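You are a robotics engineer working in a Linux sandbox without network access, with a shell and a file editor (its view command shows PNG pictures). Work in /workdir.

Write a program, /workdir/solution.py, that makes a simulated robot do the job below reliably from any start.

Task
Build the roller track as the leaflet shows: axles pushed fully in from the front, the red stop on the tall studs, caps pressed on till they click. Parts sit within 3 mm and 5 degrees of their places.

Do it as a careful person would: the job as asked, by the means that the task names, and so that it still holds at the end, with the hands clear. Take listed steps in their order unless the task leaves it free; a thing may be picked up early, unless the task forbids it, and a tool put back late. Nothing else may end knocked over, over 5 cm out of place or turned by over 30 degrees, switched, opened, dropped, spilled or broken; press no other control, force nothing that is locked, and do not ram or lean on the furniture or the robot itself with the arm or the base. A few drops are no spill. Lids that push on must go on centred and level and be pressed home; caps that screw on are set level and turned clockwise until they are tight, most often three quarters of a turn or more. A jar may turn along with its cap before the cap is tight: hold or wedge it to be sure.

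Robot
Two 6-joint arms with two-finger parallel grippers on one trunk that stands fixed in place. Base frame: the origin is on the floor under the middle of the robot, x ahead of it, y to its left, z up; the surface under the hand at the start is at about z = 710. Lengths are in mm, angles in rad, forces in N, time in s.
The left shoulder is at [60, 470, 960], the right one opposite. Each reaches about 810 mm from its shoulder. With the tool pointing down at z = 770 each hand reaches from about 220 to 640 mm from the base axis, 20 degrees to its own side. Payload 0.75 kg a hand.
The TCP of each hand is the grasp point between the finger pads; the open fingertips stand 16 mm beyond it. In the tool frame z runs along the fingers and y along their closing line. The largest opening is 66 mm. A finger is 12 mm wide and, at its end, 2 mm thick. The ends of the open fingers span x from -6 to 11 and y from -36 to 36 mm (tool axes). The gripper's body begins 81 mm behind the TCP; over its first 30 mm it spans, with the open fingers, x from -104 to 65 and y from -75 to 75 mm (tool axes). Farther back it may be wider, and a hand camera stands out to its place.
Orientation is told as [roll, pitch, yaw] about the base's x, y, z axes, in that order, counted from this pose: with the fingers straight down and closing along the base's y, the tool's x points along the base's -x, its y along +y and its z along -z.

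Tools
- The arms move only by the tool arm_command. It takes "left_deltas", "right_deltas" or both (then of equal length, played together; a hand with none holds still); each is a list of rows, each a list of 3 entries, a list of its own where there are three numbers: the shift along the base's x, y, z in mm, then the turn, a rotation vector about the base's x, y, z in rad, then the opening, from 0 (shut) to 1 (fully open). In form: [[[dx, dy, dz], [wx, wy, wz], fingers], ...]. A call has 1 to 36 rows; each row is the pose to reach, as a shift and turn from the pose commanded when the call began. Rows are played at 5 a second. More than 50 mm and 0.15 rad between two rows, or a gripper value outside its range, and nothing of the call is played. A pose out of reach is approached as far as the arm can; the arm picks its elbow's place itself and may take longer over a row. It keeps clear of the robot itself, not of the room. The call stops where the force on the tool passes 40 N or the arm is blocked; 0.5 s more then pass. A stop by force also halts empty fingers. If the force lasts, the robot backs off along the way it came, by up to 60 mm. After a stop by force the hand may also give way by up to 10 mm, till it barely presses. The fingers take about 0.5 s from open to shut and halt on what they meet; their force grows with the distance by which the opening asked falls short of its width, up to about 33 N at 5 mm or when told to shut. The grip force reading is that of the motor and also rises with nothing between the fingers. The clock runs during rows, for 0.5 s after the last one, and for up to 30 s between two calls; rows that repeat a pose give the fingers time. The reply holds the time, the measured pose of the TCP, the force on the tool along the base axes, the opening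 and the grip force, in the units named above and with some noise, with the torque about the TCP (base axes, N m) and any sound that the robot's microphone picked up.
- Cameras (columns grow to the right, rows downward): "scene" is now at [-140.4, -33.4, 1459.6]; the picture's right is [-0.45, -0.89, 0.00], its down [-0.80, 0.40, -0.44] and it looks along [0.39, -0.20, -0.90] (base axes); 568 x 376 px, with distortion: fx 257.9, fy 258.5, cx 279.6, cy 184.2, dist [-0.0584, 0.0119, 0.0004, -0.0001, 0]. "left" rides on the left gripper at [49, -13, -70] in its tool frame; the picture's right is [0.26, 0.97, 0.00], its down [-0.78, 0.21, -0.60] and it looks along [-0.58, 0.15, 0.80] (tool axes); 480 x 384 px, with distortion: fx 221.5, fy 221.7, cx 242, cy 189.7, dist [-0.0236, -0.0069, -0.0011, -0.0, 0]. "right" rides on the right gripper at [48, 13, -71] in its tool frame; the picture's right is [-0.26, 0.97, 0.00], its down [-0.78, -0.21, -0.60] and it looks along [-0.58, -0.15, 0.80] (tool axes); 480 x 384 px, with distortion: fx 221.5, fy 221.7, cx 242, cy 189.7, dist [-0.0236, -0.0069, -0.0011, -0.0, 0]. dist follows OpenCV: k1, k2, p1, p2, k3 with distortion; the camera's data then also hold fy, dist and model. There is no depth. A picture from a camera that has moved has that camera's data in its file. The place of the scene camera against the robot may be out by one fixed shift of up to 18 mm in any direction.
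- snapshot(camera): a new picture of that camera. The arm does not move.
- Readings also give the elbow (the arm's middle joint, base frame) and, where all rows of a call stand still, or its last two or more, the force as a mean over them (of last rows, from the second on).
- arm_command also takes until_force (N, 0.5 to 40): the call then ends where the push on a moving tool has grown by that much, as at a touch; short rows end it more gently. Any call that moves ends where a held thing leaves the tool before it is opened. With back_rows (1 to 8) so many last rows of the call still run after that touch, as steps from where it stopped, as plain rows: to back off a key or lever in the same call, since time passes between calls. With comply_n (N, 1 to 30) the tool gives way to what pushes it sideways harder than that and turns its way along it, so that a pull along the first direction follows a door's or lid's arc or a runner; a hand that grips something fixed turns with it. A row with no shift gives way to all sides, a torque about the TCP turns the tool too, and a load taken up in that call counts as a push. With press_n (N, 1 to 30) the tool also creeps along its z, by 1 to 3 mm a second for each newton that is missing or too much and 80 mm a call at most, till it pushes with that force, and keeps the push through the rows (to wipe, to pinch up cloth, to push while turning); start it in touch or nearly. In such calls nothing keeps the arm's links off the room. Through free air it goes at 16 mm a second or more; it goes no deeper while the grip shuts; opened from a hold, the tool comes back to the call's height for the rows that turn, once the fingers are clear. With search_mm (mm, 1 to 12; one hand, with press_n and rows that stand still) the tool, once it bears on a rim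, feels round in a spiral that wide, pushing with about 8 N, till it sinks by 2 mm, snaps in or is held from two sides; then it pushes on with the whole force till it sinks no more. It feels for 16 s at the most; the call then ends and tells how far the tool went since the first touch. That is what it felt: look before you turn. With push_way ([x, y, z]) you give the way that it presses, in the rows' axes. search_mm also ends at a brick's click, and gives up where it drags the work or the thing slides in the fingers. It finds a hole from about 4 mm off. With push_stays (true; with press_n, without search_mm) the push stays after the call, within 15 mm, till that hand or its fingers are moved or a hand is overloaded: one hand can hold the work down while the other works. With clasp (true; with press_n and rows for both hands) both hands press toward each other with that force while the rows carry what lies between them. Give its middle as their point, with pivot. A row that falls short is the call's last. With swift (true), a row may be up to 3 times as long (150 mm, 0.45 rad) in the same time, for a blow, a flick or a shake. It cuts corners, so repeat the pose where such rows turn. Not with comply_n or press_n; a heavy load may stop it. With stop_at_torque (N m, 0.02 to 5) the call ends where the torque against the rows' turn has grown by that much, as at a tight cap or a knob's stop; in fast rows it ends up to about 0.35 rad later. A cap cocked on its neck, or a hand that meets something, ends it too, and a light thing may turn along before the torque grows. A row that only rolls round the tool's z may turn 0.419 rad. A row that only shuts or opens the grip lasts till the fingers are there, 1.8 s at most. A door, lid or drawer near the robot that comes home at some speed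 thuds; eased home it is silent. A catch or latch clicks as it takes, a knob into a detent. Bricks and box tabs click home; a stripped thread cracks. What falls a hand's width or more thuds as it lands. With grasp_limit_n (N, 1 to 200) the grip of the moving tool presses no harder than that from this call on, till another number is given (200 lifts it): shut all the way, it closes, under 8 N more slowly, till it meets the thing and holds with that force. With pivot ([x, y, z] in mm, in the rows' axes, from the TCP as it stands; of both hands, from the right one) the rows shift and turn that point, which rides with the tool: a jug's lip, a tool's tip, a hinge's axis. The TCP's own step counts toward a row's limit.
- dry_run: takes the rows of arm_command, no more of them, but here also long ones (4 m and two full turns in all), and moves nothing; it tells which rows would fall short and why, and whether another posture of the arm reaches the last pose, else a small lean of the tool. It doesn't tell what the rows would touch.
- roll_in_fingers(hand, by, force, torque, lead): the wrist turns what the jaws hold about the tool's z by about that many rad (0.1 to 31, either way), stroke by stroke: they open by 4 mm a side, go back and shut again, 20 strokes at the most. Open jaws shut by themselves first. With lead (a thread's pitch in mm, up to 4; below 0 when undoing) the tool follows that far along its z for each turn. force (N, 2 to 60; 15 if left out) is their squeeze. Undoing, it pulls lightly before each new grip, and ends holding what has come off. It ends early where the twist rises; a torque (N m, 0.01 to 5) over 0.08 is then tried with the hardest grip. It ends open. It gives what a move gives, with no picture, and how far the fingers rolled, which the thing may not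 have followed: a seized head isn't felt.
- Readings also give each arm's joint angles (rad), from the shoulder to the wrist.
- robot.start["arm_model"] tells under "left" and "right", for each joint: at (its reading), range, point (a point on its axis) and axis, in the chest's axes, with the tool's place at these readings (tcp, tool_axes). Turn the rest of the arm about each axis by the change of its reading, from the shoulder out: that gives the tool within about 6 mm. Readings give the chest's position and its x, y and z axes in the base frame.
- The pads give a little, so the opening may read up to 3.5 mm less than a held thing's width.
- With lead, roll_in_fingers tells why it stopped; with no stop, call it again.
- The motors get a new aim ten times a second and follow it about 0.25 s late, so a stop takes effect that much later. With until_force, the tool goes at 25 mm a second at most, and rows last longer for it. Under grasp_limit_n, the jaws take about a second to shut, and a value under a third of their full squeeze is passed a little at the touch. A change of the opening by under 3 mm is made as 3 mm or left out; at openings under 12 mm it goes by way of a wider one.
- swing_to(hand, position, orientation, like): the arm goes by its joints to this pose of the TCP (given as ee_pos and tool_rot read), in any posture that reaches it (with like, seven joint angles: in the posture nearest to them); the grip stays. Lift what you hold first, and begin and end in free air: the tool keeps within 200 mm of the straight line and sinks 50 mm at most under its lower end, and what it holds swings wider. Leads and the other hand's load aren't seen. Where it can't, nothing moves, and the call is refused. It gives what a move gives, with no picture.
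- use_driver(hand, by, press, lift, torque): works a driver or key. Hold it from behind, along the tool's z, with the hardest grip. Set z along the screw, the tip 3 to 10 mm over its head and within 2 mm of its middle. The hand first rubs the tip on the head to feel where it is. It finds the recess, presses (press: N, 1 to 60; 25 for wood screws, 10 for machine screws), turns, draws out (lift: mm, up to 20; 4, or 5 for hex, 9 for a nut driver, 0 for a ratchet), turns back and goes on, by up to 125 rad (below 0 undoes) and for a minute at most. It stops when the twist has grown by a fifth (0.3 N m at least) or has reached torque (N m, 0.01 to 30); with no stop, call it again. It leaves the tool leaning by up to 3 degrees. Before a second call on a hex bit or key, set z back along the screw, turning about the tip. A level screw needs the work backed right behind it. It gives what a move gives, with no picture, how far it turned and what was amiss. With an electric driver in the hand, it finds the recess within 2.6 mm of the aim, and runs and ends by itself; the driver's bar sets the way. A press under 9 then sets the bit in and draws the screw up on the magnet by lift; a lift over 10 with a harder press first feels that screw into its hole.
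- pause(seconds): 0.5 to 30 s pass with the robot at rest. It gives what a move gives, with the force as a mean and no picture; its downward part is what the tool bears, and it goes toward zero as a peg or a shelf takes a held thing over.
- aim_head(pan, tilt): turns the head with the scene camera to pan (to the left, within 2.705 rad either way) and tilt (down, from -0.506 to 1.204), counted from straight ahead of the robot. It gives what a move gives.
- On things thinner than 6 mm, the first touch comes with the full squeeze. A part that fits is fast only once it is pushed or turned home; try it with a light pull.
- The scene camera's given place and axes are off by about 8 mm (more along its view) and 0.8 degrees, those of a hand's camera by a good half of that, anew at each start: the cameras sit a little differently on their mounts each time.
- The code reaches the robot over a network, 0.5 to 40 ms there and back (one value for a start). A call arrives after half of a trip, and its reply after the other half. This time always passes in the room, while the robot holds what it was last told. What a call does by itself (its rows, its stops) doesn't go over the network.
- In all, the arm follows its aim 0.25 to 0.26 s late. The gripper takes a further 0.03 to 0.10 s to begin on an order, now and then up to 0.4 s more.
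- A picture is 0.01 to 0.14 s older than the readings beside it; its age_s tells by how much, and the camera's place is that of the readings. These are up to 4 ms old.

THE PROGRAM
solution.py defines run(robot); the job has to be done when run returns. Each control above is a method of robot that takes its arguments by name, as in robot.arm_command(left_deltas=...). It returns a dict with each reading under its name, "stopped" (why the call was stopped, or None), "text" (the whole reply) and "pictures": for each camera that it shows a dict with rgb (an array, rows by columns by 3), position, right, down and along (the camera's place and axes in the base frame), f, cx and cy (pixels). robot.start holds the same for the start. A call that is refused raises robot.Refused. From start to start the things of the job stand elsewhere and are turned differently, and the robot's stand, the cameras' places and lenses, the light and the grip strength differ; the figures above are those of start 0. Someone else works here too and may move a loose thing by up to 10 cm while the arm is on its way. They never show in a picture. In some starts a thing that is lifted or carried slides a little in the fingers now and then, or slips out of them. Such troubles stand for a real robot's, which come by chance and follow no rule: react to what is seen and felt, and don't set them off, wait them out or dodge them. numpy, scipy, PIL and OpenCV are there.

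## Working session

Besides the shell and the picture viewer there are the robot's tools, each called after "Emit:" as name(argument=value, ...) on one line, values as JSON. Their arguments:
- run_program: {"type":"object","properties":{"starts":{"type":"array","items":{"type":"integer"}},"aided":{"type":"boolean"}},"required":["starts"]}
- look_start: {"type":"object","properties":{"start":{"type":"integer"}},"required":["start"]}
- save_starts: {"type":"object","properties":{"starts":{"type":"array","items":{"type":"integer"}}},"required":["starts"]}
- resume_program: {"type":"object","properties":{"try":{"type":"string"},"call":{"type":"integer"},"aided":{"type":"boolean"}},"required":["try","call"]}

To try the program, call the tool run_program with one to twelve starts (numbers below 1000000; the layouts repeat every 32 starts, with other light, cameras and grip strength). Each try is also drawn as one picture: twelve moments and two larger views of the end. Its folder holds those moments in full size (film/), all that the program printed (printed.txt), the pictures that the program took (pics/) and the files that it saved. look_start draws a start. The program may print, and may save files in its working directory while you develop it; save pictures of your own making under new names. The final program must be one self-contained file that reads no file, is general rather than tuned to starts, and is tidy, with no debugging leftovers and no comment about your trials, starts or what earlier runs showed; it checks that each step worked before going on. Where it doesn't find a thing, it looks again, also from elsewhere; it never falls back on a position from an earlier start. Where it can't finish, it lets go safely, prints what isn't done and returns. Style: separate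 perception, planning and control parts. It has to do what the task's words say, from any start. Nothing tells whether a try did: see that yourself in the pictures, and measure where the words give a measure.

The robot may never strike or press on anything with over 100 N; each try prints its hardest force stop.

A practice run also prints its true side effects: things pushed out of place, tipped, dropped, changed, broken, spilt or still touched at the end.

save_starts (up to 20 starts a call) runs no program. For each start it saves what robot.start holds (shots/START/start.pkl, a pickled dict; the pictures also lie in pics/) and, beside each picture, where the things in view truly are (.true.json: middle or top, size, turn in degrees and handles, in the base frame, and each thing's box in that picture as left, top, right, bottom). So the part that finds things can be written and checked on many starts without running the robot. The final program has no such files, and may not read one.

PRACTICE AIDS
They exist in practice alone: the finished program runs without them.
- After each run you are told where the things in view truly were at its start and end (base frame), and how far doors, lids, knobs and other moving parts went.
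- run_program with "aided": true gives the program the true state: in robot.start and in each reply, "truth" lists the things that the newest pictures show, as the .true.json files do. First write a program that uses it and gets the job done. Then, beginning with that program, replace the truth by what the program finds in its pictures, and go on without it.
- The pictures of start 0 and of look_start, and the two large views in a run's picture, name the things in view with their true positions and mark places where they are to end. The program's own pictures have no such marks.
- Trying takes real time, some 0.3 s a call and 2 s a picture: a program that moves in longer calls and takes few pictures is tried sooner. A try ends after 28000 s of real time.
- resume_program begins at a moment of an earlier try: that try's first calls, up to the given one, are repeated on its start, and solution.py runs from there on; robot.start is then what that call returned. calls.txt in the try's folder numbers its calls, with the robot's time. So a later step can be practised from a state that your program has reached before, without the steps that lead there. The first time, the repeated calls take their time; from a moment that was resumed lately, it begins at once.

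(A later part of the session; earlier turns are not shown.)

```bash
cd /workdir; cat src/e_chain.py src/f_hand.py src/g_scene.py
```

```text
from d_vision import *

JOINTS = [0, 1, 3, 4, 5, 6]


def turns(axis, angles):
    """Rotation matrices about the y (1) or z (2) axis, for an array of angles."""
    i, j = (axis + 1) % 3, (axis + 2) % 3
    r = np.zeros(np.shape(angles) + (3, 3))
    r[..., axis, axis] = 1
    r[..., i, i] = r[..., j, j] = np.cos(angles)
    r[..., j, i] = np.sin(angles)
    r[..., i, j] = -r[..., j, i]
    return r


class Chain:
    """Kinematics of an arm with waist, shoulder, elbow and a roll-pitch-roll wrist, in the base frame."""

    AXES = (2, 1, 1, 2, 1, 2)

    def __init__(self, model, chest):
        at, points, axes = (np.array(model[key])[JOINTS] for key in ("at", "point", "axis"))
        tool = pose(model["tcp"] + chest, Rotation.from_matrix(np.array(model["tool_axes"]).T).as_matrix())
        corners = np.vstack([points[[1, 2, 4]] + chest, tool[:3, 3]])
        self.shoulder, self.lengths = corners[0], np.linalg.norm(np.diff(corners, axis=0), axis=1)
        self.limits = np.array(model["range"])[JOINTS]
        self.signs, self.zeros = np.ones(6), np.zeros(6)
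        angles = self._angles(tool)
        self.signs = np.sign((self.links(angles)[1] * axes).sum(1))
        self.zeros = angles - self.signs * at

    def links(self, q):
        """For one or many postures: shoulder, elbow, wrist and TCP; the joints' axes; the tool's rotation."""
        angles = self.signs * np.asarray(q) + self.zeros
        r, axes, directions = np.eye(3), [], []
        for k, axis in enumerate(self.AXES):
            r = r @ turns(axis, angles[..., k])
            axes.append(r[..., axis] * self.signs[k])
            if axis == 1:
                directions.append(r[..., 2])
        steps = np.stack([0 * directions[0]] + directions, -2) * np.r_[0, self.lengths][:, None]
        return self.shoulder + steps.cumsum(-2), np.stack(axes, -2), r

    def pose(self, q):
        corners, _, r = self.links(q)
        return pose(corners[3], r)

    def jacobian(self, q):
        corners, axes, _ = self.links(q)
        return np.vstack([np.cross(axes, corners[3] - corners[[0, 0, 1, 2, 2, 2]]).T, axes.T])

    def loads(self, q):
        """The torque that the arm's own weight puts on each joint, roughly, in N m."""
        corners, axes, _ = self.links(q)
        middles = (corners[:-1] + corners[1:]) / 2
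        moments = [np.cross((middles[k:] - corners[k]).sum(0), -0.008 * Z) for k in (0, 0, 1, 2, 2, 2)]
        return (np.array(moments) * axes).sum(1)

    def _angles(self, tool):
        upper, fore, hand = self.lengths
        wrist = tool[:3, 3] - hand * tool[:3, 2] - self.shoulder
        cosine = (wrist @ wrist - upper ** 2 - fore ** 2) / (2 * upper * fore)
        if abs(cosine) > 1:
            return None
        waist, elbow = np.arctan2(wrist[1], wrist[0]), np.arccos(cosine)
        lift = np.arctan2(norm(wrist[:2]), wrist[2]) - np.arctan2(fore * np.sin(elbow), upper + fore * cosine)
        r = (turns(2, waist) @ turns(1, lift + elbow)).T @ tool[:3, :3]
        return np.array([waist, lift, elbow, np.arctan2(r[1, 2], r[0, 2]), np.arccos(np.clip(r[2, 2], -1, 1)),
                         np.arctan2(r[2, 1], -r[2, 0])])

    def solve(self, tool):
        """The posture with the elbow up and the wrist bent down that gives this pose; None out of reach."""
        angles = self._angles(tool)
        if angles is not None:
            return (self.signs * (angles - self.zeros) + np.pi) % (2 * np.pi) - np.pi
        return None
from e_chain import *


class Hand(Frame):
    """Where a hand truly is in the kit's frame: what its joints read, put right by errors that pictures pin down.

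    The errors are the pose of the arm's stand, the joints' zeros, their sag under load, the seat of the gripper,
    and a rest that wanders as the arm moves.
    """

    STAND, ZEROS, SAG, SEAT, WANDER = slice(0, 6), slice(6, 12), slice(12, 18), slice(18, 21), slice(21, 27)
    WANDERING = spread(0.6, 0.2)

    def __init__(self, side, start):
        joints = np.diag(np.r_[12, 8, 15, 35, 35, 40, 0.1, 0.5, 1.5, 4, 4, 0.1] ** 2 * 1e-6)
        cov = block_diag(spread((20, 20, 12), (0.3, 0.3, 1.2)), joints, np.diag([0.5, 0.5, 4]), self.WANDERING)
        super().__init__(np.eye(4), cov, solids=hand_solids() + [camera_solid()])
        self.prior = cov.copy()
        self.side, self.chain = side, Chain(start["arm_model"][side], np.array(start["chest position"]))
        self.base, self.errors, self.q, self.gain = np.eye(4), np.zeros(len(cov)), None, np.ones(3)
        self.fingers = [Frame(np.eye(4), None, self, finger_solids(sign)) for sign in (-1, 1)]
        self.read(start)
        self.lens = start["pictures"][side]
        self.camera = Frame(inv(self.local) @ camera_pose(self.lens), spread(5, 0.4), self)

    @property
    def bodies(self):
        return [self] + self.fingers

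    @property
    def stand(self):
        """The base frame as this arm has it, in the kit's frame."""
        return nudged(np.eye(4), self.errors[self.STAND]) @ self.base

    def read(self, reply):
        q = np.array(reply[self.side + "_joint angles"])[JOINTS]
        if self.q is not None:
            kept = np.ones(len(self.cov))
            kept[self.WANDER] = share = np.exp(-np.abs(q - self.q).sum() / 0.6)
            self.errors, self.cov = self.errors * kept, self.cov * np.outer(kept, kept)
            self.cov[self.WANDER, self.WANDER] += (1 - share ** 2) * self.WANDERING
        self.set(q, reply[self.side + "_grip_width"])

    def set(self, q, opening):
        self.q, self.opening, self.local = q, opening, self.place(q)
        for finger, sign in zip(self.fingers, (-1, 1)):
            finger.local = pose(sign * opening / 2 * Y)

    def true_angles(self, q):
        return q + self.errors[self.ZEROS] + self.errors[self.SAG] * self.chain.loads(q)

    def place(self, q):
        """The tool's pose where the joints read q."""
        tool = self.stand @ self.chain.pose(self.true_angles(q)) @ pose(self.errors[self.SEAT])
        return nudged(tool, self.errors[self.WANDER])

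    def posture(self, tool):
        """What the joints read with the tool at this pose; None out of reach."""
        tool = inv(self.stand) @ nudged(tool, -self.errors[self.WANDER]) @ pose(-self.errors[self.SEAT])
        q = self.chain.solve(tool)
        return None if q is None else 2 * q - self.true_angles(q)

    def freedom(self):
        stand = np.eye(6)
        stand[:3, 3:] = np.cross(self.local[:3, 3], np.eye(3))
        joints = np.kron(np.eye(2), self.stand[:3, :3]) @ self.chain.jacobian(self.true_angles(self.q))
        seat = np.vstack([self.local[:3, :3], np.zeros((3, 3))])
        return self, np.hstack([stand, joints, joints * self.chain.loads(self.q), seat, np.eye(6)])

    def nudge(self, step):
        self.errors = self.errors + step
        self.local = self.place(self.q)
from f_hand import *

TABLE_HEIGHT = 710
SIDES = ("left", "right")


class Trouble(Exception):
    """A step that can't be done."""


class Part(Frame):
    """A part of the kit. Its parent is the hand that holds it; seat is its pose once it is built in."""

    def __init__(self, kind, local, cov):
        super().__init__(local, cov, None, kind.solids)
        self.kind, self.seat = kind, None

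    def sliding(self):
        """How a held part may have moved between the pads."""
        return spread((0.5, 0.1, 0.5), (0.15, 0.7, 0.15))

    def attach(self, hand, picked):
        """Notes that the hand has shut on the part, which has centred it and turned it flat to the pads."""
        t = inv(hand.world) @ picked
        across = t[:3, :3] @ self.kind.closing
        square = rot(np.cross(across, Y * np.sign(across[1]))) @ t[:3, :3]
        self.local, self.parent = pose(t[:3, 3] * (1, 0, 1), square), hand
        self.cov = spread((1, 0.5, 1), (1, 2, 1))

    def detach(self):
        self.local, self.parent, self.cov = self.world, None, spread(1.5, 1.5)


def level_poses(places, yaws):
    """A level pose for each of the places at each of the yaws."""
    poses = np.tile(np.eye(4), (len(places), len(yaws), 1, 1))
    poses[:, :, :3, :3], poses[:, :, :3, 3] = turns(2, np.array(yaws)), np.array(places)[:, None]
    return poses.reshape(-1, 4, 4)


def part_marks(kind):
    """The colours of a part inside its outline, and not just outside it."""
    filled = [solid for solid in kind.solids if solid.colour != "hole"]
    return Marks(*((solid.shell(outward), solid.colour, weight / len(filled))
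                   for solid in filled for outward, weight in ((-2.5, 1), (5, -0.5))))


def finger_marks(hand):
    """The colour of the fingers inside their outline, as the hand's own camera sees it, and not outside it."""
    groups = []
    for finger in hand.fingers:
        wedge = finger.solids[0]
        seen, crease = wedge.outline(apply(inv(finger.world), hand.camera.world[:3, 3]))
        seen = seen[~crease & (wedge.points[seen, 2] > -15)]
        groups += [(apply(finger.world, wedge.points[seen] - 1.5 * sign * wedge.outward[seen]), "finger", sign)
                   for sign in (1, -1)]
    return Marks(*groups)


def kit_marks(placed):
    """The colours of the board, of the base plate and of the parts placed as (kind, pose)."""
    plate = np.array([(x, y, PLATE_TOP) for x in (-54, -40, 0, 54) for y in np.linspace(-152, 152, 12)])
    groups = [(plate, "plate", 0.25)]
    groups += [(apply(t, kind.solids[0].shell(-3)[::2]), kind.solids[0].colour, kind.length / 2000)
               for kind, t in placed]
    board = np.array([(x, y, 0) for x in np.linspace(-195, 110, 9) for y in np.linspace(-340, 340, 19)])
    taken = cKDTree(np.vstack([points[:, :2] for points, _, _ in groups]))
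    return Marks(*groups, (board[taken.query(board[:, :2])[0] > 22], "board", 0.4))


class Scene:
    """What is known of the kit, its parts and the hands, kept up to date by pictures."""

    def __init__(self, robot):
        self.robot, self.parts = robot, []
        self.kit, self.room = (Frame(np.eye(4), solids=solids) for solids in (kit_solids(), room_solids()))
        self.hands = [Hand(side, robot.start) for side in SIDES]
        self.fit, self.pictures = None, []

    @property
    def bodies(self):
        return [self.kit, self.room] + self.parts + [body for hand in self.hands for body in hand.bodies]

    def shoot(self, hand):
        return Picture(self.robot.snapshot(camera=hand.side)["pictures"][hand.side], hand.camera, hand.gain)

    def mount_camera(self, hand, pictures):
        """Finds how the hand's camera sits from the outline of its open fingers."""
        marks, eye = finger_marks(hand), hand.camera.world[:3, 3]
        maps = [ColourMap(picture, [], marks.colours, 2) for picture in pictures]
        turn = np.kron(np.eye(2), hand.local[:3, :3])
        step, _ = best_step(lambda steps: marks.score(maps, moved(marks.points, -steps @ turn.T, eye)),
                            hand.camera.cov, 1000)
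        fit = Fit(pictures, hand.fingers, hand.fingers, [hand.camera], (12, 8, 5, 3, 2, 2), {hand.camera: step})
        return fit.support(hand.fingers)[1] > 0.6

    def overview(self):
        """Seeks the kit in a picture from the head; if it is there, notes where it and its big parts are."""
        data = self.robot.snapshot(camera="scene")["pictures"]["scene"]
        eye = Frame(camera_pose(data), spread((20, 20, 15), (0.8, 0.8, 2)))
        picture, marks = Picture(data, eye), kit_marks([(ROLLER, runner) for runner in RUNNERS])
        places = [(x, y, TABLE_HEIGHT - TABLE_TOP) for x in range(300, 700, 16) for y in range(-500, 500, 16)]
        kit, _ = marks.best_pose([ColourMap(picture, [], marks.colours, 1.5, 1.8)],
                                 level_poses(places, np.arange(-42, 43, 6) * DEG), spread(10, (0.5, 0.5, 3)))
        eye.local, self.parts = inv(kit) @ eye.local, []
        picture.balance([self.kit])
        self.fit = Fit([picture], [self.kit, self.room], [self.kit], [eye], (5, 3, 2))
        if self.fit.support([self.kit])[1] < 0.4:
            return False
        kit = camera_pose(data) @ inv(eye.local)
        kit = pose(np.r_[kit[:2, 3], TABLE_HEIGHT - TABLE_TOP], rot(rotvec(kit[:3, :3]) * Z))
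        for hand in self.hands:
            hand.base = inv(kit)
            hand.set(hand.q, hand.opening)
        self.take_stock((ROLLER, RAIL, STOP), [picture])
        return len(self.parts) >= 4

    def missing(self, kind):
        return kind.count - sum(part.kind is kind for part in self.parts)

    def seek(self, kind, pictures):
        """The best match by colour for a part that lies where no known body does; None if there is none."""
        marks = part_marks(kind)
        maps, places = [ColourMap(picture, self.bodies, marks.colours) for picture in pictures], [np.zeros((0, 3))]
        for colour_map in maps:
            pixels = np.argwhere(colour_map.maps[..., marks.colours[0]] > 0.2)[:, ::-1]
            eye, rays = colour_map.picture.eye, colour_map.picture.rays(pixels)
            rays = rays[rays[:, 2] < -0.1]
            places.append(eye + rays * (kind.height - eye[2]) / rays[:, 2:])
        places = np.vstack(places)
        places = places[(np.abs(places[:, :2] - (-60, 0)) < (190, 400)).all(1)]
        if not len(places):
            return None
        places = places[np.unique(places[:, :2] // (kind.width / 3 + 1), axis=0, return_index=True)[1]]
        yaws = np.arange(-np.pi / 2, np.pi * (1.5 if kind is AXLE else 0.5), kind.width / kind.length)
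        poses = level_poses(places[::len(places) // 400 + 1], yaws) @ pose(-kind.solids[0].centre * (1, 1, 0))
        cov = spread((4, 4, 0.2), (0.2, 0.2, 3))
        t, score = marks.best_pose(maps, poses, cov)
        return Part(kind, t, cov) if score > 0.3 else None

    def confirm(self, new, pictures):
        """Fits parts that were added on a guess, and takes back those whose outlines the pictures don't show."""
        if new:
            fit = Fit(pictures, self.bodies, new, new, (4, 3, 2))
            fit.accept()
            for part in new:
                part.cov = part.cov + spread((2, 2, 0.2), (0.2, 0.2, 1))
                expected, share = fit.support([part])
                print(part.kind.name, part.world[:3, 3], expected, round(share, 2))
                if expected < (30 if part.kind is AXLE else 8) or share < 0.45:
                    self.parts.remove(part)

    def take_stock(self, kinds, pictures):
        """Adds the parts of these kinds that are missing so far, where colours and outlines show them."""
        known = len(self.parts)
        for kind in kinds:
            while self.missing(kind) and (part := self.seek(kind, pictures)):
                self.parts.append(part)
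        self.confirm(self.parts[known:], pictures)

    def vacant(self, poses):
        return [t for t in poses if all(norm(part.world[:3, 3] - t[:3, 3]) > 20 for part in self.parts)]

    def check_saddles(self, pictures):
        """Adds the axles that lie in their saddles."""
        new = [Part(AXLE, t, spread((2, 1, 0.5), 0.5)) for t in self.vacant(SADDLES)]
        self.parts += new
        self.confirm(new, pictures)

    def register(self, hand):
        """Finds a hand's pose, however roughly it is known, from the colours in its picture."""
        picture, marks = self.shoot(hand), kit_marks([(part.kind, part.world) for part in self.parts])
        maps, derivative = [ColourMap(picture, hand.fingers, marks.colours, 3, 1.8)], hand.freedom()[1]
        cov = derivative @ hand.cov @ derivative.T
        step, _ = best_step(lambda steps: marks.score(maps, moved(marks.points, -steps, hand.local[:3, 3])),
                            cov, 1500, 7)
        step = hand.cov @ derivative.T @ np.linalg.solve(cov, step)
        hand.nudge(step)
        picture.balance(self.bodies)
        hand.nudge(-step)
        self.fit = Fit([picture], self.bodies, [self.kit] + self.parts, [hand] + self.parts, (9, 6, 4, 3, 2),
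                       {hand: step})
        if self.fit.support([self.kit] + self.parts)[1] < 0.45:
            self.fit.undo()
            return False
        self.fit.accept()
        hand.gain, self.pictures = picture.gain, [picture]
        return True

    @property
    def traced(self):
        return [self.kit] + self.parts + [finger for hand in self.hands for finger in hand.fingers]

    def look(self, hands, windows=(5, 3, 2)):
        """Takes a picture from each of these hands and fits all that they show."""
        self.pictures = [self.shoot(hand) for hand in hands]
        for part in self.parts:
            part.cov = part.cov + (spread(0.05, 0.03) if part.parent is None else part.sliding())
        for hand in self.hands:
            hand.cov[hand.WANDER, hand.WANDER] += spread(0.2, 0.05)
        self.fit = Fit(self.pictures, self.bodies, self.traced, self.hands + self.parts, windows)
        self.fit.accept()

    def doubt(self, part, hands):
        """By how many mm pictures from these hands would leave the keys of a part in doubt."""
        estimates = self.hands + [part]
        information = block_diag(*(np.linalg.inv(hand.cov + 0.3 * hand.prior) for hand in self.hands),
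                                 np.linalg.inv(spread(2, 2)))
        for hand in hands:
            edges = Edges(Picture(hand.lens, hand.camera), self.bodies, self.traced)
            jacobian = edges.linearised(estimates)
            information += jacobian.T @ (jacobian * edges.weights()[:, None])
        keys = apply(part.world, part.kind.keys)
        jacobian = slopes(keys.repeat(3, 0), np.tile(np.eye(3), (len(keys), 1)), [part], np.zeros(keys.size, int),
                          self.kit, estimates)
        return np.sqrt(np.trace(jacobian @ np.linalg.solve(information, jacobian.T)) / len(keys))
```

```bash
cd /workdir; cat src/h_space.py src/i_plan.py src/j_arm.py
```

```text
from g_scene import *

BODY_SKIN = np.vstack([solid.shell(4, 14) for solid in hand_solids() + [camera_solid()]])
FINGER_SKIN = np.vstack([solid.skin(spacing) for solid, spacing in zip(finger_solids(1), (4, 10))])
# The robot's own platform, in the base frame, with the distance that the arms keep from it.
PLATFORM = box((-300, 183), (-700, 700), (600, 848), "other")
ARM_MARGIN = 35
FULL_STRETCH = 588


def hand_skin(opening):
    finger = FINGER_SKIN + opening / 2 * Y
    return np.vstack([BODY_SKIN, finger, finger * (1, -1, 1)])


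def forearm_skin(hand, q):
    elbow, wrist = apply(hand.stand, hand.chain.links(hand.true_angles(q))[0][1:3])
    return (np.linspace(elbow, wrist, 10)[:, None] + 38 * np.vstack([np.eye(3), -np.eye(3)])).reshape(-1, 3)


class Obstacles:
    """Solids to be kept clear of, each given with its pose and a margin."""

    def __init__(self, entries):
        self.entries = [(solid, inv(t), margin) for solid, t, margin in entries]
        self.low = np.array([apply(t, solid.corners).min(0) - margin for solid, t, margin in entries])
        self.high = np.array([apply(t, solid.corners).max(0) + margin for solid, t, margin in entries])

    def clearance(self, points, enough):
        """The least distance of the points beyond the margins, if that is less than enough."""
        near = (self.low < points.max(0) + enough) & (self.high > points.min(0) - enough)
        for k in np.flatnonzero(near.all(1)):
            close = points[((points > self.low[k] - enough) & (points < self.high[k] + enough)).all(1)]
            if len(close):
                solid, to_solid, margin = self.entries[k]
                enough = min(enough, solid.clearance(apply(to_solid, close)).min() - margin)
                if enough < 0:
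                    break
        return enough


def arm_entries(hand):
    entries = [(solid, body.world, ARM_MARGIN) for body in hand.bodies for solid in body.solids]
    return entries + [(Solid(forearm_skin(hand, hand.q), "other", False), np.eye(4), ARM_MARGIN)]


class Space:
    """Where one hand can go among the things of the scene, but for those ignored, and the given entries."""

    def __init__(self, scene, hand, entries=(), ignored=()):
        bodies = [scene.kit, scene.room] + [p for p in scene.parts if p not in ignored and p.parent is not hand]
        self.hand = hand
        self.obstacles = Obstacles([(solid, body.world, 0) for body in bodies for solid in body.solids
                                    if solid.colour != "hole"] + [(PLATFORM, hand.stand, -12), *entries])

    def posture(self, tool):
        """The posture for this pose, if it is clear of the joints' limits and of a straight elbow or wrist."""
        q, limits = self.hand.posture(tool), self.hand.chain.limits
        if q is None or (q < limits[:, 0] + 0.1).any() or (q > limits[:, 1] - 0.1).any():
            return None
        return q if self.stretch(q) < FULL_STRETCH and abs(q[3]) < 1.9 and abs(q[4]) > 0.3 else None

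    def stretch(self, q):
        corners = self.hand.chain.links(q)[0]
        return norm(corners[2] - corners[0])

    def effort(self, q):
        """How awkward a posture is: stretched, leaning or twisted."""
        tilt = np.arccos(-self.hand.chain.links(q)[2][2, 2])
        return (max(self.stretch(q) - 480, 0) / 40) ** 2 + (tilt / (25 * DEG)) ** 2 + (q[5] / 2.5) ** 2

    def clearance(self, q, skin, enough=20):
        """How clear the arm is in this posture, with skin as the points that go with the tool."""
        points = np.vstack([apply(self.hand.place(q), skin), forearm_skin(self.hand, q)])
        platform = PLATFORM.clearance(apply(self.hand.chain.pose(q), skin)).min()
        return self.obstacles.clearance(points, enough) if platform > 0 else platform

    def withdrawn(self, q, up, back):
        """The posture with the tool higher, and nearer to the shoulder."""
        tool = self.hand.place(q)
        way = unit((apply(self.hand.stand, self.hand.chain.shoulder) - tool[:3, 3]) * (1, 1, 0))
        return self.posture(shifted(tool, up * Z + back * way))

    def between(self, a, b, mm, rad):
        """Postures on the line from a to b, so close that the tool moves about so far from one to the next."""
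        poses = [self.hand.chain.pose(q) for q in np.linspace(a, b, 5)]
        steps = np.abs([gap(t, before) for before, t in zip(poses, poses[1:])])
        count = 4 * max(np.linalg.norm(steps[:, :3], axis=1).max() / mm, np.linalg.norm(steps[:, 3:], axis=1).max() / rad)
        return list(np.linspace(a, b, int(count) + 2)[1:])

    def route(self, goal, skin, margin=15):
        """The corners of a clear way to the goal posture; None if there is none."""
        start = self.hand.q
        ends = [(q, self.hand.place(q)[:3, 3], self.clearance(q, skin, margin) - 1.5) for q in (start, goal)]

        def clear(a, b):
            for q in self.between(a, b, 16, 0.1):
                at = self.hand.place(q)[:3, 3]
                needed = min([margin] + [least + 0.15 * norm(at - end) for _, end, least in ends])
                if self.clearance(q, skin, margin) < needed:
                    return False
            return True

        lifts = [(0, 0), (30, 0), (60, 15), (100, 40), (60, 100), (150, 100), (220, 160)]
        firsts, lasts = ([self.withdrawn(q, *lift) if any(lift) else q for lift in lifts] for q in (start, goal))
        firsts = [(k, q) for k, q in enumerate(firsts) if q is not None and (not k or clear(start, q))]
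        lasts = [(k, q) for k, q in enumerate(lasts) if q is not None and (not k or clear(q, goal))]
        for (_, first), (_, last) in sorted(product(firsts, lasts), key=lambda p: p[0][0] ** 2 + p[1][0] ** 2):
            if clear(first, last):
                return [first, last, goal]
        return None
from h_space import *

LEANS = np.array([0, 15, -15, 25, -25, 35, -35, 45, -45]) * DEG
# How much wider than a part the fingers are when they reach for it and when they let go of it.
REACH_PLAY, RELEASE_PLAY = 16, 7


def basis(first, second):
    """The rotation whose x is along the first vector and whose y is as near as can be to the second."""
    third = unit(np.cross(first, second))
    return np.c_[unit(first), np.cross(third, unit(first)), third]


def grips(kind):
    """The poses, in a part's frame, in which the tool can hold it."""
    for point, side, lean in product(kind.grips, (1, -1), LEANS):
        r = rot(kind.closing * lean) @ basis(np.cross(side * kind.closing, -Z), side * kind.closing)
        yield pose(point - r @ (FINGER_X, 0, FINGER_END - kind.depth), r)


def spins(kind, t):
    """The poses that are the same as this one but for a turn about a round part's axis."""
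    if kind.axis is None:
        return [t]
    if kind is CAP:
        return [t @ pose(r=rot(Z * angle)) for angle in np.arange(0, 360, 20) * DEG]
    level = basis(t[:3, 0], np.cross(Z, t[:3, 0]))
    return [pose(t[:3, 3], level @ rot(X * angle)) for angle in LEANS]


def as_picked(kind, t):
    """The poses in which a part lying at t may come to be in the fingers, each with a cost; they can tip a bar."""
    skews = [(t @ pose(r=rot(Y * angle * DEG)), abs(angle) / 2.5) for angle in (7, -7, 14, -14) if kind.axis is None]
    return [(spun, 0) for spun in spins(kind, t)] + skews


def as_placed(kind, t):
    """The poses that do for a part that is to be at t."""
    ends = [t] if kind in (AXLE, CAP) else [t, t @ pose(r=rot(Z * np.pi))]
    return [(spun, 0) for end in ends for spun in spins(kind, end)]


def cheapest(space, options, grip, skin, shifts, bound=np.inf):
    """Of the (pose, cost) options for a part, the best for the arm at all the shifts; gives (cost, pose)."""
    ranked, best = [], (bound, None)
    for t, cost in options:
        postures = list(takewhile(lambda q: q is not None, (space.posture(shifted(t @ grip, s)) for s in shifts)))
        if len(postures) == len(shifts):
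            ranked.append((cost + max(map(space.effort, postures)), t, postures))
    for cost, t, postures in sorted(ranked, key=lambda entry: entry[0]):
        if cost >= best[0]:
            break
        clearance = min(space.clearance(q, skin, 4) for q in postures)
        if clearance > 0.5 and cost + 4 - clearance < best[0]:
            best = (cost + 4 - clearance, t)
    return best


# A narrow opening that a part meets so far before its seat, at these points, while it is held at the pivots.
Mouth = namedtuple("Mouth", "before points pivots", defaults=[[]])


class Seat:
    """Where a part is let go, the mouths that it passes, in their order, and the way that it comes."""

    def __init__(self, t, mouths=(), way=-Z):
        self.pose, self.mouths, self.way = t, mouths, way
        self.stroke = (mouths[0].before if mouths else 5) + 14

    def best(self, space, kind, grip, bound=np.inf):
        return cheapest(space, as_placed(kind, self.pose), grip, hand_skin(kind.width + RELEASE_PLAY),
                        [0 * self.way, -self.stroke * self.way], bound)


Transfer = namedtuple("Transfer", "cost hand picked grip")


def plan_transfer(scene, part, lying, seat, bound=40):
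    """The best hand and grip to take a part that lies at a pose to a seat; with no hand if there is none."""
    kind, best = part.kind, Transfer(bound, None, None, None)
    itself = [(solid, lying, 0) for solid in kind.solids if solid.colour != "hole"]
    for hand in scene.hands[::-1]:
        picking, placing = Space(scene, hand, itself, [part]), Space(scene, hand, (), [part])
        for grip in grips(kind):
            cost, placed = seat.best(placing, kind, grip, best.cost)
            if placed is not None:
                more, picked = cheapest(picking, as_picked(kind, lying), grip, hand_skin(kind.width + REACH_PLAY),
                                        [0 * Z, 25 * Z], best.cost - cost)
                if picked is not None:
                    best = Transfer(cost + more, hand, picked, grip)
    return best


def plan_press(scene, part, home, point, way, stroke):
    """The best hand, and its pose at the end, for shut fingertips to push a point of a part along the way home."""
    best = (np.inf, None, None)
    for hand, side, lean in product(scene.hands, (1, -1), LEANS):
        r = rot(Y * lean) @ basis(np.cross(side * Y, -Z), side * Y)
        if r[:, 2] @ way > 0.25:
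            corner = (FINGER_X + np.clip(25 * r[:, 0] @ way, -4.9, 4.9), 0, FINGER_END)
            grip = pose(point - r @ corner, r)
            cost, t = cheapest(Space(scene, hand, (), [part]), [(spun, 0) for spun in spins(part.kind, home)], grip,
                               hand_skin(0), [0 * way, -stroke * way], best[0])
            if t is not None:
                best = (cost, hand, t @ grip)
    return best[1:]


def views(space, target, distances, elevations=(20, 35, 50, 70)):
    """The postures in which the hand's camera has the target just clear of its fingertips, the best first."""
    hand, found = space.hand, []
    sight = hand.camera.local[:3, :3] @ unit((0, -0.2, 1))
    for azimuth, elevation, roll in product(np.arange(0, 360, 22.5) * DEG, np.array(elevations) * DEG, (0, -0.7, 0.7)):
        way = rot(Z * azimuth) @ rot(Y * elevation) @ X
        r = rot(way * roll) @ basis(way, np.cross(Z, way)) @ basis(sight, Y).T
        for distance in distances:
            q = space.posture(pose(target - distance * way - r @ hand.camera.local[:3, 3], r))
            if q is not None:
                found.append((distance / 25 + space.effort(q) / 4, q))
    return [q for _, q in sorted(found, key=lambda entry: entry[0])]


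def plan_view(scene, space, part, others=(), count=14):
    """The posture from which a free hand's camera, along with those of the others, tells most of a part's keys."""
    hand, keys, skin = space.hand, apply(part.world, part.kind.keys), hand_skin(WIDEST)
    now, opening, chosen = hand.q, hand.opening, []
    for q in [now] + views(space, keys[0], (150, 190, 240, 300, 380, 480)):
        eye = apply(hand.place(q), hand.camera.local[:3, 3])
        if all(norm(eye - other) > 70 for other, _ in chosen) and space.clearance(q, skin, 18) >= (18 if chosen else 12):
            chosen.append((eye, q))
            if len(chosen) == count:
                break
    doubts = []
    for _, q in chosen:
        hand.set(q, WIDEST)
        doubts.append(scene.doubt(part, [hand, *others]) * (0.8 if q is now else 1))
    hand.set(now, opening)
    return [chosen[k][1] for k in np.argsort(doubts)]
from i_plan import *


class Arm:
    """Drives one hand. Its joints rest short of their aims, by their sag and friction; the aims make up for that."""

    STIFFNESS = np.array([500, 265, 370, 100, 170, 100])

    def __init__(self, robot, scene, hand):
        self.robot, self.scene, self.hand = robot, scene, hand
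        self.aim, self.opening, self.synced = hand.q.copy(), WIDEST, False
        self.way, self.bias = np.ones(6), np.zeros((2, 6))
        self.reply = robot.start

    def lead(self, q, way):
        """How far the aims lie from the joints when these have just moved the given ways (1 or -1)."""
        loads = self.hand.chain.loads(q)
        sag = loads * [0, 3.5, 1.8, 8, 8, 0] + [0, 0.5, 0, 0, 0, 0]
        friction = np.array([2.3, 4 + 2.2 * abs(loads[1]), 5, 3.5, 3.5, 3.5])
        return (way * friction - sag) / 1000 + np.where(way > 0, *self.bias)

    def take(self, reply):
        self.reply = reply
        for hand in self.scene.hands:
            hand.read(reply)

    def swing(self, q):
        """Sets the aim outright, in free air."""
        tool = self.hand.chain.pose(q)
        angles = Rotation.from_matrix(tool[:3, :3] * (-1, 1, -1)).as_euler("xyz")
        self.take(self.robot.swing_to(hand=self.hand.side, position=tool[:3, 3].tolist(), orientation=angles.tolist()))
        self.aim, self.synced = q, True

    def play(self, aims, **options):
        """Sends the joints' aims, one for each row unless they lie far apart; tells whether all were played."""
        fine = []
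        for before, aim in zip([self.aim] + aims, aims):
            step = gap(self.hand.chain.pose(aim), self.hand.chain.pose(before))
            fine += list(np.linspace(before, aim, int(max(norm(step[:3]) / 44, norm(step[3:]) / 0.135)) + 2)[1:])
        for at in range(0, len(fine), 36):
            start, chunk = self.hand.chain.pose(self.aim), fine[at:at + 36]
            steps = [gap(self.hand.chain.pose(aim), start).tolist() for aim in chunk]
            rows = [[step[:3], step[3:], self.opening / WIDEST] for step in steps]
            self.take(self.robot.arm_command(**{self.hand.side + "_deltas": rows}, **options))
            self.aim = chunk[-1]
            if self.reply["stopped"]:
                self.aim, self.synced = self.hand.q + self.lead(self.hand.q, 0 * self.way), False
                return False
        return True

    def follow(self, postures, free=True):
        """Moves through postures, one for each row. In free air, how far they are missed is learnt."""
        aims, before = [], self.hand.q
        for q in postures:
            moving = np.abs(q - before) > 0.0012
            self.way, before = np.where(moving, np.sign(q - before), self.way), np.where(moving, q, before)
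            aims.append(q + self.lead(q, self.way))
        done = self.play(aims)
        if done and free:
            miss = np.clip(postures[-1] - self.hand.q, -0.01, 0.01)
            self.bias += miss * np.where([self.way > 0, self.way < 0], 0.25, 0.12)
        return done

    def line(self, tool, shares):
        """The postures at these shares of the straight way to a pose."""
        step = gap(tool, self.hand.local)
        postures = [self.hand.posture(nudged(self.hand.local, step * share)) for share in shares]
        if any(q is None for q in postures):
            raise Trouble("a place is out of reach")
        return np.array(postures)

    def move(self, tool, speed=20, free=True):
        """Moves the tool straight to a pose, by so many mm a row at the most."""
        step = gap(tool, self.hand.local)
        count = int(max(norm(step[:3]) / speed, norm(step[3:]) / (0.005 * speed))) + 1
        return self.follow(self.line(tool, np.arange(1, count + 1) / count), free)

    def sway(self, way, mouth):
        """Two joint steps that move the points at a mouth by 1 mm across the way. They spare the sticky shoulder."""
        hand, across = self.hand, np.linalg.svd([way])[2][1:].T
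        jacobian = np.kron(np.eye(2), hand.stand[:3, :3]) @ hand.chain.jacobian(hand.q)
        rows = [(np.eye(3) - 0.7 * np.outer(way, way)) @ (jacobian[:3] + np.cross(jacobian[3:].T, point - hand.local[:3, 3]).T)
                for point in np.array(mouth.points + mouth.pivots)]
        wanted = np.vstack([across] * len(mouth.points) + [0 * across] * (len(mouth.pivots) + 2))
        return np.linalg.lstsq(np.vstack(rows + [np.diag([25, 3000, 25, 15, 15, 15])]), wanted, rcond=None)[0].T

    def feel(self, tool, way, mouth, radius):
        """Moves the tool slowly to a pose, circling at first, so that what it holds slips off the rim of a mouth."""
        rows = np.arange(1, 21)
        angles, radii = rows * np.pi / 3, radius * np.interp(rows, (0, 2, 16, 18), (0, 1, 1, 0))
        circles = (radii * [np.cos(angles), np.sin(angles)]).T @ self.sway(way, mouth)
        return self.follow(self.line(tool, np.interp(rows, (0, 3, 17, 20), (0, 0.25, 0.75, 1))) + circles, False)

    def grip(self, opening):
        self.opening = float(np.clip(opening, 0, WIDEST))
        self.play([self.aim])

    def push(self, tool, force):
        """Aims at a pose and beyond it, so far that the tool would press there with this force."""
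        q = self.hand.posture(tool)
        give = self.hand.chain.jacobian(q)[:3].T @ (force @ self.hand.stand[:3, :3]) / 1000 / self.STIFFNESS
        self.way = np.where(give > 0, 1.0, -1.0)
        aim = q + give + self.lead(q, np.clip(give / 0.004, -1, 1))
        return self.play(list(np.linspace(self.aim, aim, 4)[1:]))
```

```bash
cd /workdir; cat src/k_robot.py src/l_job.py dev/harness.py dev/viz.py; cat tmp/ed.py tmp/mont.py
```

```text
from j_arm import *


class Worker:
    """Both arms and the cameras together: going places, looking, taking hold and letting go."""

    def __init__(self, robot):
        self.robot, self.scene = robot, Scene(robot)
        self.arms = [Arm(robot, self.scene, hand) for hand in self.scene.hands]

    def other(self, arm):
        return self.arms[1 - self.arms.index(arm)]

    def load(self, arm):
        return next((part for part in self.scene.parts if part.parent is arm.hand), None)

    def skin(self, arm):
        part = self.load(arm)
        held = [] if part is None else [apply(part.local, part.kind.skin)]
        return np.vstack([hand_skin(arm.hand.opening)] + held)

    def space(self, arm):
        return Space(self.scene, arm.hand, arm_entries(self.other(arm).hand))

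    def rest_posture(self, arm):
        return arm.hand.chain.solve(pose((330, 340 if arm is self.arms[0] else -420, 1010), np.diag([-1.0, 1, -1])))

    def try_travel(self, arm, goal):
        """Goes to a posture by a clear way, if there is one."""
        space, skin = self.space(arm), self.skin(arm)
        corners = space.route(goal, skin) if space.clearance(goal, skin, 1) > 0 else None
        if corners is None:
            return False
        postures = []
        for a, b in zip([arm.hand.q] + corners, corners):
            if np.abs(a - b).max() > 1e-6:
                line = space.between(a, b, 25, 0.085)
                share = np.arange(1, len(line) + 1) / len(line)
                postures += [a + (b - a) * s for s in share * share * (3 - 2 * share)]
        if postures and not arm.follow(postures):
            raise Trouble("an arm was stopped on its way: " + str(arm.reply["stopped"]))
        return True

    def travel(self, arm, goal):
        """Goes to a posture, sending the other arm to its rest if that is in the way."""
        if goal is not None and not self.try_travel(arm, goal):
            self.try_travel(self.other(arm), self.rest_posture(self.other(arm)))
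            goal = goal if self.try_travel(arm, goal) else None
        if goal is None:
            raise Trouble("no clear way was found")

    def make_room(self, arm, tools):
        """Sends the other arm to its rest if it is in the way of the hand at any of these poses."""
        other, skin = self.other(arm), self.skin(arm)
        obstacles = Obstacles(arm_entries(other.hand))
        if any(obstacles.clearance(apply(tool, skin), 5) < 5 for tool in tools):
            self.try_travel(other, self.rest_posture(other))

    def survey(self):
        """Finds the kit and its parts, and how each arm and camera really stands."""
        scene = self.scene
        shots = [[Picture(hand.lens, hand.camera)] for hand in scene.hands]
        for arm, pictures in zip(self.arms, shots):
            arm.swing(self.rest_posture(arm))
            pictures.append(scene.shoot(arm.hand))
        for pan in (None, -0.4, 0, -0.8, 0.4):
            if pan is not None:
                self.robot.aim_head(pan=pan, tilt=1.0)
            if scene.overview():
                break
        else:
            raise Trouble("the kit was not found")
        for arm, pictures, side in zip(self.arms, shots, (1, -1)):
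            hand, known = arm.hand, False
            for target, distance in (((-50, 90), 330), ((-40, 230), 260), ((-60, 60), 250)):
                space = self.space(arm)
                options = views(space, np.array([target[0], target[1] * side, 0]), (distance, distance + 60), (50, 65))
                if not any(space.clearance(q, self.skin(arm), 50) >= 50 and self.try_travel(arm, q) for q in options):
                    continue
                if known:
                    scene.look([hand], (10, 6, 4, 3, 2))
                else:
                    pictures.append(scene.shoot(hand))
                    known = scene.mount_camera(hand, pictures) and scene.register(hand)
                if known:
                    scene.take_stock((ROLLER, RAIL, STOP, CAP), scene.pictures)
                    scene.check_saddles(scene.pictures)
            if not known:
                raise Trouble(f"the {hand.side} camera did not find the kit")
            self.travel(arm, self.rest_posture(arm))

    def pick(self, part, transfer):
        arm, kind = self.arms[self.scene.hands.index(transfer.hand)], part.kind
        relative = inv(part.world) @ transfer.picked

        def tool(back):
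            return part.world @ relative @ transfer.grip @ pose(-back * Z)

        if arm.opening < WIDEST:
            arm.grip(WIDEST)
        self.make_room(arm, [tool(0), tool(30)])
        self.travel(arm, arm.hand.posture(tool(55)))
        self.scene.look([arm.hand], (8, 5, 3, 2))
        arm.move(tool(28))
        self.scene.look([arm.hand])
        arm.opening = kind.width + REACH_PLAY
        arm.move(tool(6), 10)
        self.scene.look([arm.hand])
        arm.move(tool(0), 6)
        self.scene.look([arm.hand])
        arm.grip(0)
        part.attach(arm.hand, part.world @ relative)
        arm.move(shifted(arm.hand.local, 25 * Z), 10)
        return arm

    def watch(self, arm, goal):
        """Brings the other hand's camera to where it sees the held part best on its way to the goal."""
        part, watcher, hand = self.load(arm), self.other(arm), arm.hand
        entries, now = arm_entries(hand), hand.q
        hand.set(hand.posture(goal @ inv(part.local)), hand.opening)
        entries += arm_entries(hand)
        hand.set(now, hand.opening)
        if watcher.opening < WIDEST:
            watcher.grip(WIDEST)
        return any(self.try_travel(watcher, q)
                   for q in plan_view(self.scene, Space(self.scene, watcher.hand, entries), part, [hand]))
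from k_robot import *


class Job(Worker):
    """Builds the track in the leaflet's order."""

    def loose(self, kind):
        return [part for part in self.scene.parts if part.kind is kind and part.seat is None]

    def built(self, kind):
        return [part for part in self.scene.parts if part.kind is kind and part.seat is not None]

    def offsets(self, part, goal):
        return apply(part.world, part.kind.keys) - apply(goal, part.kind.keys)

    def insert(self, arm, seat):
        part, scene, way = self.load(arm), self.scene, seat.way
        _, goal = seat.best(Space(scene, arm.hand), part.kind, inv(part.local))

        def tool(before):
            return shifted(goal, -before * way) @ inv(part.local)

        def look(before):
            scene.look(scene.hands)
            offsets = self.offsets(part, goal)
            print("keys", before, offsets.ravel())
            return (offsets @ -way).max() - before, np.linalg.norm(np.cross(offsets, way), axis=1).max()

        self.make_room(arm, [tool(0), tool(seat.stroke)])
        self.travel(arm, arm.hand.posture(tool(seat.stroke)))
        self.watch(arm, goal)
        scene.look(scene.hands, (8, 5, 3, 2))
        for mouth in seat.mouths:
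            first = mouth is seat.mouths[0]
            for attempt in range(5):
                for before in (7, 3, 3, 3) if first else (3,):
                    arm.move(tool(mouth.before + before), 6 if first else 10, first)
                    lag, aside = look(mouth.before + before)
                    if before < 4 and aside < 1.6 and abs(lag) < 2:
                        break
                deep = mouth.before - 6.5
                arm.feel(tool(deep), way, mouth, 1.5 + 0.5 * min(attempt, 2))
                if look(deep)[0] < 2.8:
                    break
            else:
                raise Trouble(f"the {part.kind.name} would not go in")
        for before in (3, 0.5):
            if before < (self.offsets(part, goal) @ -way).max() - 1:
                arm.move(tool(before), 8, False)
                look(before)
        return goal

    def release(self, arm):
        part = self.load(arm)
        arm.grip(part.kind.width + RELEASE_PLAY)
        part.detach()
        arm.move(arm.hand.local @ pose(-30 * Z), 10)
        self.scene.look(self.scene.hands)

    def press(self, part, home, point, way, forces):
        remaining = (home[:3, 3] - part.world[:3, 3]) @ way
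        hand, tool = plan_press(self.scene, part, home, point, way, remaining + 12)
        arm = self.arms[self.scene.hands.index(hand)]
        arm.grip(0)
        self.make_room(arm, [tool, shifted(tool, -way * (remaining + 12))])
        self.travel(arm, hand.posture(shifted(tool, -way * (remaining + 12))))
        self.scene.look(self.scene.hands)
        arm.move(shifted(tool, -way * (remaining + 3)), 6)
        self.scene.look(self.scene.hands)
        arm.move(tool, 4, False)
        for force in (0,) + forces:
            done = not force or arm.push(tool, force * way)
            part.local = shifted(home, -way * np.clip((tool - hand.local)[:3, 3] @ way, 0, remaining))
            part.cov = spread(1.5, 1)
            self.scene.look(self.scene.hands)
            print("press", force, done, arm.reply[hand.side + "_contact_force"], gap(hand.local, tool)[:3], gap(part.world, home)[:3])
            if not done or "click" in arm.reply["text"]:
                break
        arm.move(shifted(tool, -way * 22), 8, False)
        arm.grip(WIDEST)
        part.cov = spread(1.5, 1)
        self.scene.look(self.scene.hands)
        print("pressed", gap(part.world, home)[:3])

    def spots(self, kind):
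        if kind is ROLLER:
            return self.scene.vacant(RUNNERS + [pose((0, y, 41)) for y in SLOTS[3:]])
        return [pose((x, y, kind.height)) for x in (-110, -150) for y in (0, 60, 120)]

    def fetch(self, kind, seat):
        plans = [(plan_transfer(self.scene, part, part.world, seat), part) for part in self.loose(kind)]
        transfer, part = min(plans, key=lambda plan: plan[0].cost)
        print("direct", transfer.cost, transfer.hand and transfer.hand.side)
        if transfer.cost > 16:
            relays = []
            for spot in self.spots(kind):
                second = plan_transfer(self.scene, part, spot, seat)
                for other in self.loose(kind) if second.hand and norm(spot[:3, 3] - seat.pose[:3, 3]) > 20 else ():
                    first = plan_transfer(self.scene, other, other.world, Seat(spot), transfer.cost - second.cost - 2)
                    if first.hand:
                        relays.append((first.cost + second.cost, first, other, spot))
            if relays:
                cost, first, part, spot = min(relays, key=lambda relay: relay[0])
                print("relay", cost, first.hand.side, spot[:3, 3])
                arm = self.pick(part, first)
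                self.insert(arm, self.cradle(spot[1, 3]) if spot[2, 3] > 30 else Seat(spot))
                self.release(arm)
                transfer = plan_transfer(self.scene, part, part.world, seat)
        if transfer.hand is None:
            raise Trouble(f"no {kind.name} can be brought to its place")
        return self.pick(part, transfer), part

    def place(self, kind, seat):
        arm, part = self.fetch(kind, seat)
        goal = self.insert(arm, seat)
        self.release(arm)
        part.seat = goal
        print("placed", kind.name, self.offsets(part, goal).ravel())
        return part

    def rail(self, x):
        tall, short = (x, -STUD_Y, 80), (x, STUD_Y, 60)
        self.place(RAIL, Seat(pose((x, 0, 33)), [Mouth(74.2, [tall, short]), Mouth(52.2, [short], [tall])]))

    def cradle(self, y):
        x = np.mean([rail.world[0, 3] for rail in self.built(RAIL)])
        return Seat(pose((x, y, 40.7)), [Mouth(28.3, [(-40, y, RAIL_TOP), (40, y, RAIL_TOP)])])

    def roller(self, y):
        self.place(ROLLER, self.cradle(y))

    def axle(self, y):
        front = min(self.built(RAIL), key=lambda rail: rail.world[0, 3]).world[:3, 3]
        home = pose((front[0] - 7 + 51.4, y + front[1], AXLE_HEIGHT - 0.4))
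        near, far = (-STUD_X, y, AXLE_HEIGHT), (41, y, AXLE_HEIGHT)
        mouths = [Mouth(105, [near]), Mouth(90, [near]), Mouth(9, [far], [near])]
        part = self.place(AXLE, Seat(shifted(home, -10 * X), mouths, X))
        self.press(part, home, np.array([-63.5, 0, -3]), X, (5, 10))

    def stop(self):
        studs = [(x, -STUD_Y, 80) for x in (-STUD_X, STUD_X)]
        self.place(STOP, Seat(pose((0, -STUD_Y, 65), rot(Z * np.pi / 2)), [Mouth(32.2, studs)]))

    def cap(self, x, y):
        home = pose((x, y, (STOP_TOP if y < 0 else RAIL_TOP) + 8.5))
        part = self.place(CAP, Seat(shifted(home, 4 * Z), [Mouth(6.2, [home[:3, 3]])]))
        self.press(part, home, 8.5 * Z, -Z, (6, 12, 18, 24, 30, 36))

    def steps(self):
        return ([("survey", ())] + [("rail", (x,)) for x in (STUD_X, -STUD_X)] + [("roller", (y,)) for y in SLOTS]
                + [("axle", (y,)) for y in SLOTS] + [("stop", ())]
                + [("cap", (x, y)) for y in (-STUD_Y, STUD_Y) for x in (STUD_X, -STUD_X)])
"""Dev wrapper: logs every call, overlays of every fit, checkpoints."""
import os;os.environ['OPENBLAS_NUM_THREADS']='1'
import sys,pickle,time,os,io,traceback,builtins,json
sys.path[:0]=['/workdir/src','/workdir/dev']
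import numpy as np,cv2
import g_scene,d_vision,viz,j_arm
from g_scene import *
np.set_printoptions(precision=1,suppress=True,linewidth=220)
LOG=open('log.txt','w',buffering=1);CALLS=[];STATE=dict(n=0,t=0,truth=None,draw=True,job=None);CPU0=time.process_time()
def say(*a): builtins._print('%4d %6.1f'%(STATE['n'],STATE['t']),*a,file=LOG)
if not hasattr(builtins,'_print'): builtins._print=builtins.print
for m in list(sys.modules.values()):
    if getattr(m,'__file__',None) and '/workdir/src' in m.__file__: m.print=say
class Spy:
    def __init__(s,robot): s.robot=robot;s.start=robot.start;s.Refused=robot.Refused;STATE['t']=robot.start.get('time',0)
    def __getattr__(s,name):
        f=getattr(s.robot,name)
        def call(**k):
            r=f(**k);STATE['n']+=1
            if 'time' in r: STATE['t']=r['time']
            if 'truth' in r: STATE['truth']=r['truth']
            if name!='snapshot':
                CALLS.append((STATE['n'],name,k,{a:b for a,b in r.items() if a not in('pictures','truth')}))
                if r.get('stopped'): say('STOPPED',name,r['stopped'])
            for l in r.get('text','').split('\n'):
                if l and not l.startswith(('time','left_','right_','left joints','right joints','chest','head pan')) and (name!='snapshot' or 'heard' in l): say('TEXT',name,l[:200])
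            return r
        return call
def show(scene,tag=''):
    if not STATE['draw'] or scene.fit is None: return
    os.makedirs('fit',exist_ok=True)
    ims=[viz.draw(e,1.5,text='%d %s'%(STATE['n'],tag)) for e in scene.fit.edges]
    if ims: viz.montage(ims,len(ims),'fit/%04d.jpg'%STATE['n'])
def wrap(cls,name,after):
    f=getattr(cls,name)
    def g(s,*a,**k):
        t=time.process_time();r=f(s,*a,**k);after(s,r,time.process_time()-t,*a,**k);return r
    setattr(cls,name,g)
def d6(v): return np.r_[v[:3],v[3:]/DEG]
def after_look(s,r,dt,hands,*a,**k):
    show(s,'look');f=s.fit
    out=['%s %s'%(h.side[0],d6(h.freedom()[1]@f.total[f.slices[f.estimates.index(h)]])) for h in hands if h in f.estimates]
    out+=['%s %s %d/%.2f'%(p.kind.name,d6(f.total[f.slices[f.estimates.index(p)]]),*f.support([p])) for p in s.parts if p.parent and p in f.estimates]
    say('look %.2fs'%dt,'kit %d/%.2f'%f.support([s.kit]+s.parts),*out)
wrap(Scene,'look',after_look)
wrap(Scene,'register',lambda s,r,dt,h:(show(s,'register'),say('register',h.side,r,'%d/%.2f'%s.fit.support([s.kit]+s.parts),d6(h.freedom()[1]@h.errors),'%.1fs'%dt)))
wrap(Scene,'overview',lambda s,r,dt:(show(s,'overview'),say('overview',r,inv(s.hands[0].base)[:3,3],len(s.parts),'%.1fs'%dt)))
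wrap(Scene,'mount_camera',lambda s,r,dt,h,p:say('mount',h.side,r,h.camera.local[:3,3],'%.1fs'%dt))
MOVES=[]
def after_follow(s,r,dt,postures,*a,**k):
    h=s.hand;MOVES.append((STATE['n'],h.side,postures[-1],h.q,s.aim,s.way,s.bias.copy(),h.chain.loads(h.q)))
    say('  move',h.side[0],len(postures),'miss',d6(gap(h.local,h.place(postures[-1]))),'q',(h.q-postures[-1])*1e3,'F',s.reply[h.side+'_contact_force'],'w',h.opening)
wrap(j_arm.Arm,'follow',after_follow)
class Pick(pickle.Pickler):
    def persistent_id(s,o):
        import c_model
        if isinstance(o,Spy): return 'robot'
        if isinstance(o,c_model.Kind): return 'kind:'+o.name.upper()
        if isinstance(o,(d_vision.Fit,d_vision.Picture)): return 'none'
def save(job,tag):
    os.makedirs('ck',exist_ok=True);Pick(open('ck/%04d.pkl'%STATE['n'],'wb')).dump((job,STATE['n']));say('== checkpoint',tag,'cpu %.0f'%(time.process_time()-CPU0))
def load(path,robot):
    import c_model
    class Un(pickle.Unpickler):
        def persistent_load(s,i): return robot if i=='robot' else None if i=='none' else getattr(c_model,i[5:])
    job,STATE['n']=Un(open(path,'rb')).load();job.scene.pictures=[]
    for p in job.scene.parts: p.solids=p.kind.solids
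    for h in job.scene.hands:
        for f,s in zip(h.fingers,(-1,1)): f.solids=finger_solids(s)
    return job
def main(robot,f):
    for m in list(sys.modules.values()):
        if getattr(m,'__file__',None) and '/workdir/src' in m.__file__: m.print=say
    try: f(Spy(robot))
    except Exception: say(traceback.format_exc());builtins._print(traceback.format_exc()[-700:])
    else: builtins._print(' '*1500)
    finally: pickle.dump((CALLS,MOVES),open('calls.pkl','wb'));say('end cpu %.0f'%(time.process_time()-CPU0))

try:
    import ctypes,glob
        lib=ctypes.CDLL(f)
        for n in('openblas_set_num_threads','openblas_set_num_threads64_','scipy_openblas_set_num_threads','scipy_openblas_set_num_threads64_'):
            if hasattr(lib,n): getattr(lib,n)(1)
except Exception as e: say('threads',e)
def find_checkpoint(robot):
    t=robot.start['time']
    for d in sorted(glob.glob('/workdir/runs/*/ck/index.txt'),reverse=True):
        for l in open(d):
            n,tt,k,q=l.split()
            if abs(float(tt)-t)<60 and q==str(robot.start.get('right_joint angles')).replace(' ','')+str(robot.start.get('left_joint angles')).replace(' ',''): return os.path.dirname(d)+'/%04d.pkl'%int(n),int(k)
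def steps(robot,Job,first=None,last=99):
    k0=0
    if robot.start.get('time',1)>0: path,k0=find_checkpoint(robot);w=load(path,robot);say('resumed',path)
    else: w=Job(robot)
    for k,(name,a) in enumerate(w.steps()):
        if k0<=k<=last and (first is None or k==0 or k in first):
            say('=== step',k,name,a);getattr(w,name)(*a)
            r=robot.pause(seconds=0.5);w.arms[0].take(r);save(w,'%s; resume call %d'%(name,STATE['n']))
            open('ck/index.txt','a').write('%d %f %d %s\n'%(STATE['n'],r['time'],k+1,(str(r['right_joint angles'])+str(r['left_joint angles'])).replace(' ','')))
    return w
from d_vision import *
def draw(edges,k=2,rot=True,text=''):
    im=np.clip(edges.picture.rgb,0,255)[:,:,::-1];im=(255*(im/255.)**0.75).astype('u1');im=cv2.resize(im,None,fx=k,fy=k,interpolation=cv2.INTER_CUBIC)
    res=edges.residual
    px=edges.found+edges.normal*res[:,None]
    for p,q,r in zip(px,edges.quality,res):
        c=(0,0,255) if q==0 else (0,255,0) if abs(r)<0.5 else (0,255,255) if abs(r)<1 else (255,0,255)
        x,y=((p+.5)*k-.5).round().astype(int)
        if 0<=y<im.shape[0] and 0<=x<im.shape[1]: im[y:y+(2 if k>1.4 else 1),x:x+(2 if k>1.4 else 1)]=c
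    if rot and im.shape[1]==int(round(480*k)): im=im[::-1,::-1].copy()
    cv2.putText(im,text,(3,14),0,0.5,(0,255,255),1)
    return im
def montage(ims,cols,path):
    H=max(i.shape[0] for i in ims);W=max(i.shape[1] for i in ims)
    ims=[np.pad(i,((0,H-i.shape[0]),(0,W-i.shape[1]),(0,0))) for i in ims]
    while len(ims)%cols: ims.append(np.zeros_like(ims[0]))
    cv2.imwrite(path,np.vstack([np.hstack(ims[i:i+cols]) for i in range(0,len(ims),cols)]))
def sub(f,a,b,n=1):
    f='/workdir/src/'+f if '/' not in f else f
    s=open(f).read();assert a in s,(f,a);open(f,'w').write(s.replace(a,b,n))
def between(f,a,b,new):
    f='/workdir/src/'+f if '/' not in f else f
    s=open(f).read();i=s.index(a);j=s.index(b,i) if b else len(s);open(f,'w').write(s[:i]+new+s[j:])
import sys,cv2,numpy as np
# usage: mont.py out scale cols rot files...
out,k,cols,rot=sys.argv[1],float(sys.argv[2]),int(sys.argv[3]),int(sys.argv[4])
ims=[]
for f in sys.argv[5:]:
    im=cv2.imread(f)
    if rot and 'scene' not in f: im=im[::-1,::-1]
    im=cv2.resize(im,None,fx=k,fy=k,interpolation=cv2.INTER_CUBIC)
    cv2.putText(im,f.split('/')[-1][:-4],(3,14),0,0.5,(0,255,255),1)
    ims.append(im)
H=max(i.shape[0] for i in ims);W=max(i.shape[1] for i in ims)
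ims=[np.pad(i,((0,H-i.shape[0]),(0,W-i.shape[1]),(0,0))) for i in ims]
while len(ims)%cols: ims.append(np.zeros_like(ims[0]))
cv2.imwrite(out,np.vstack([np.hstack(ims[i:i+cols]) for i in range(0,len(ims),cols)]))
```

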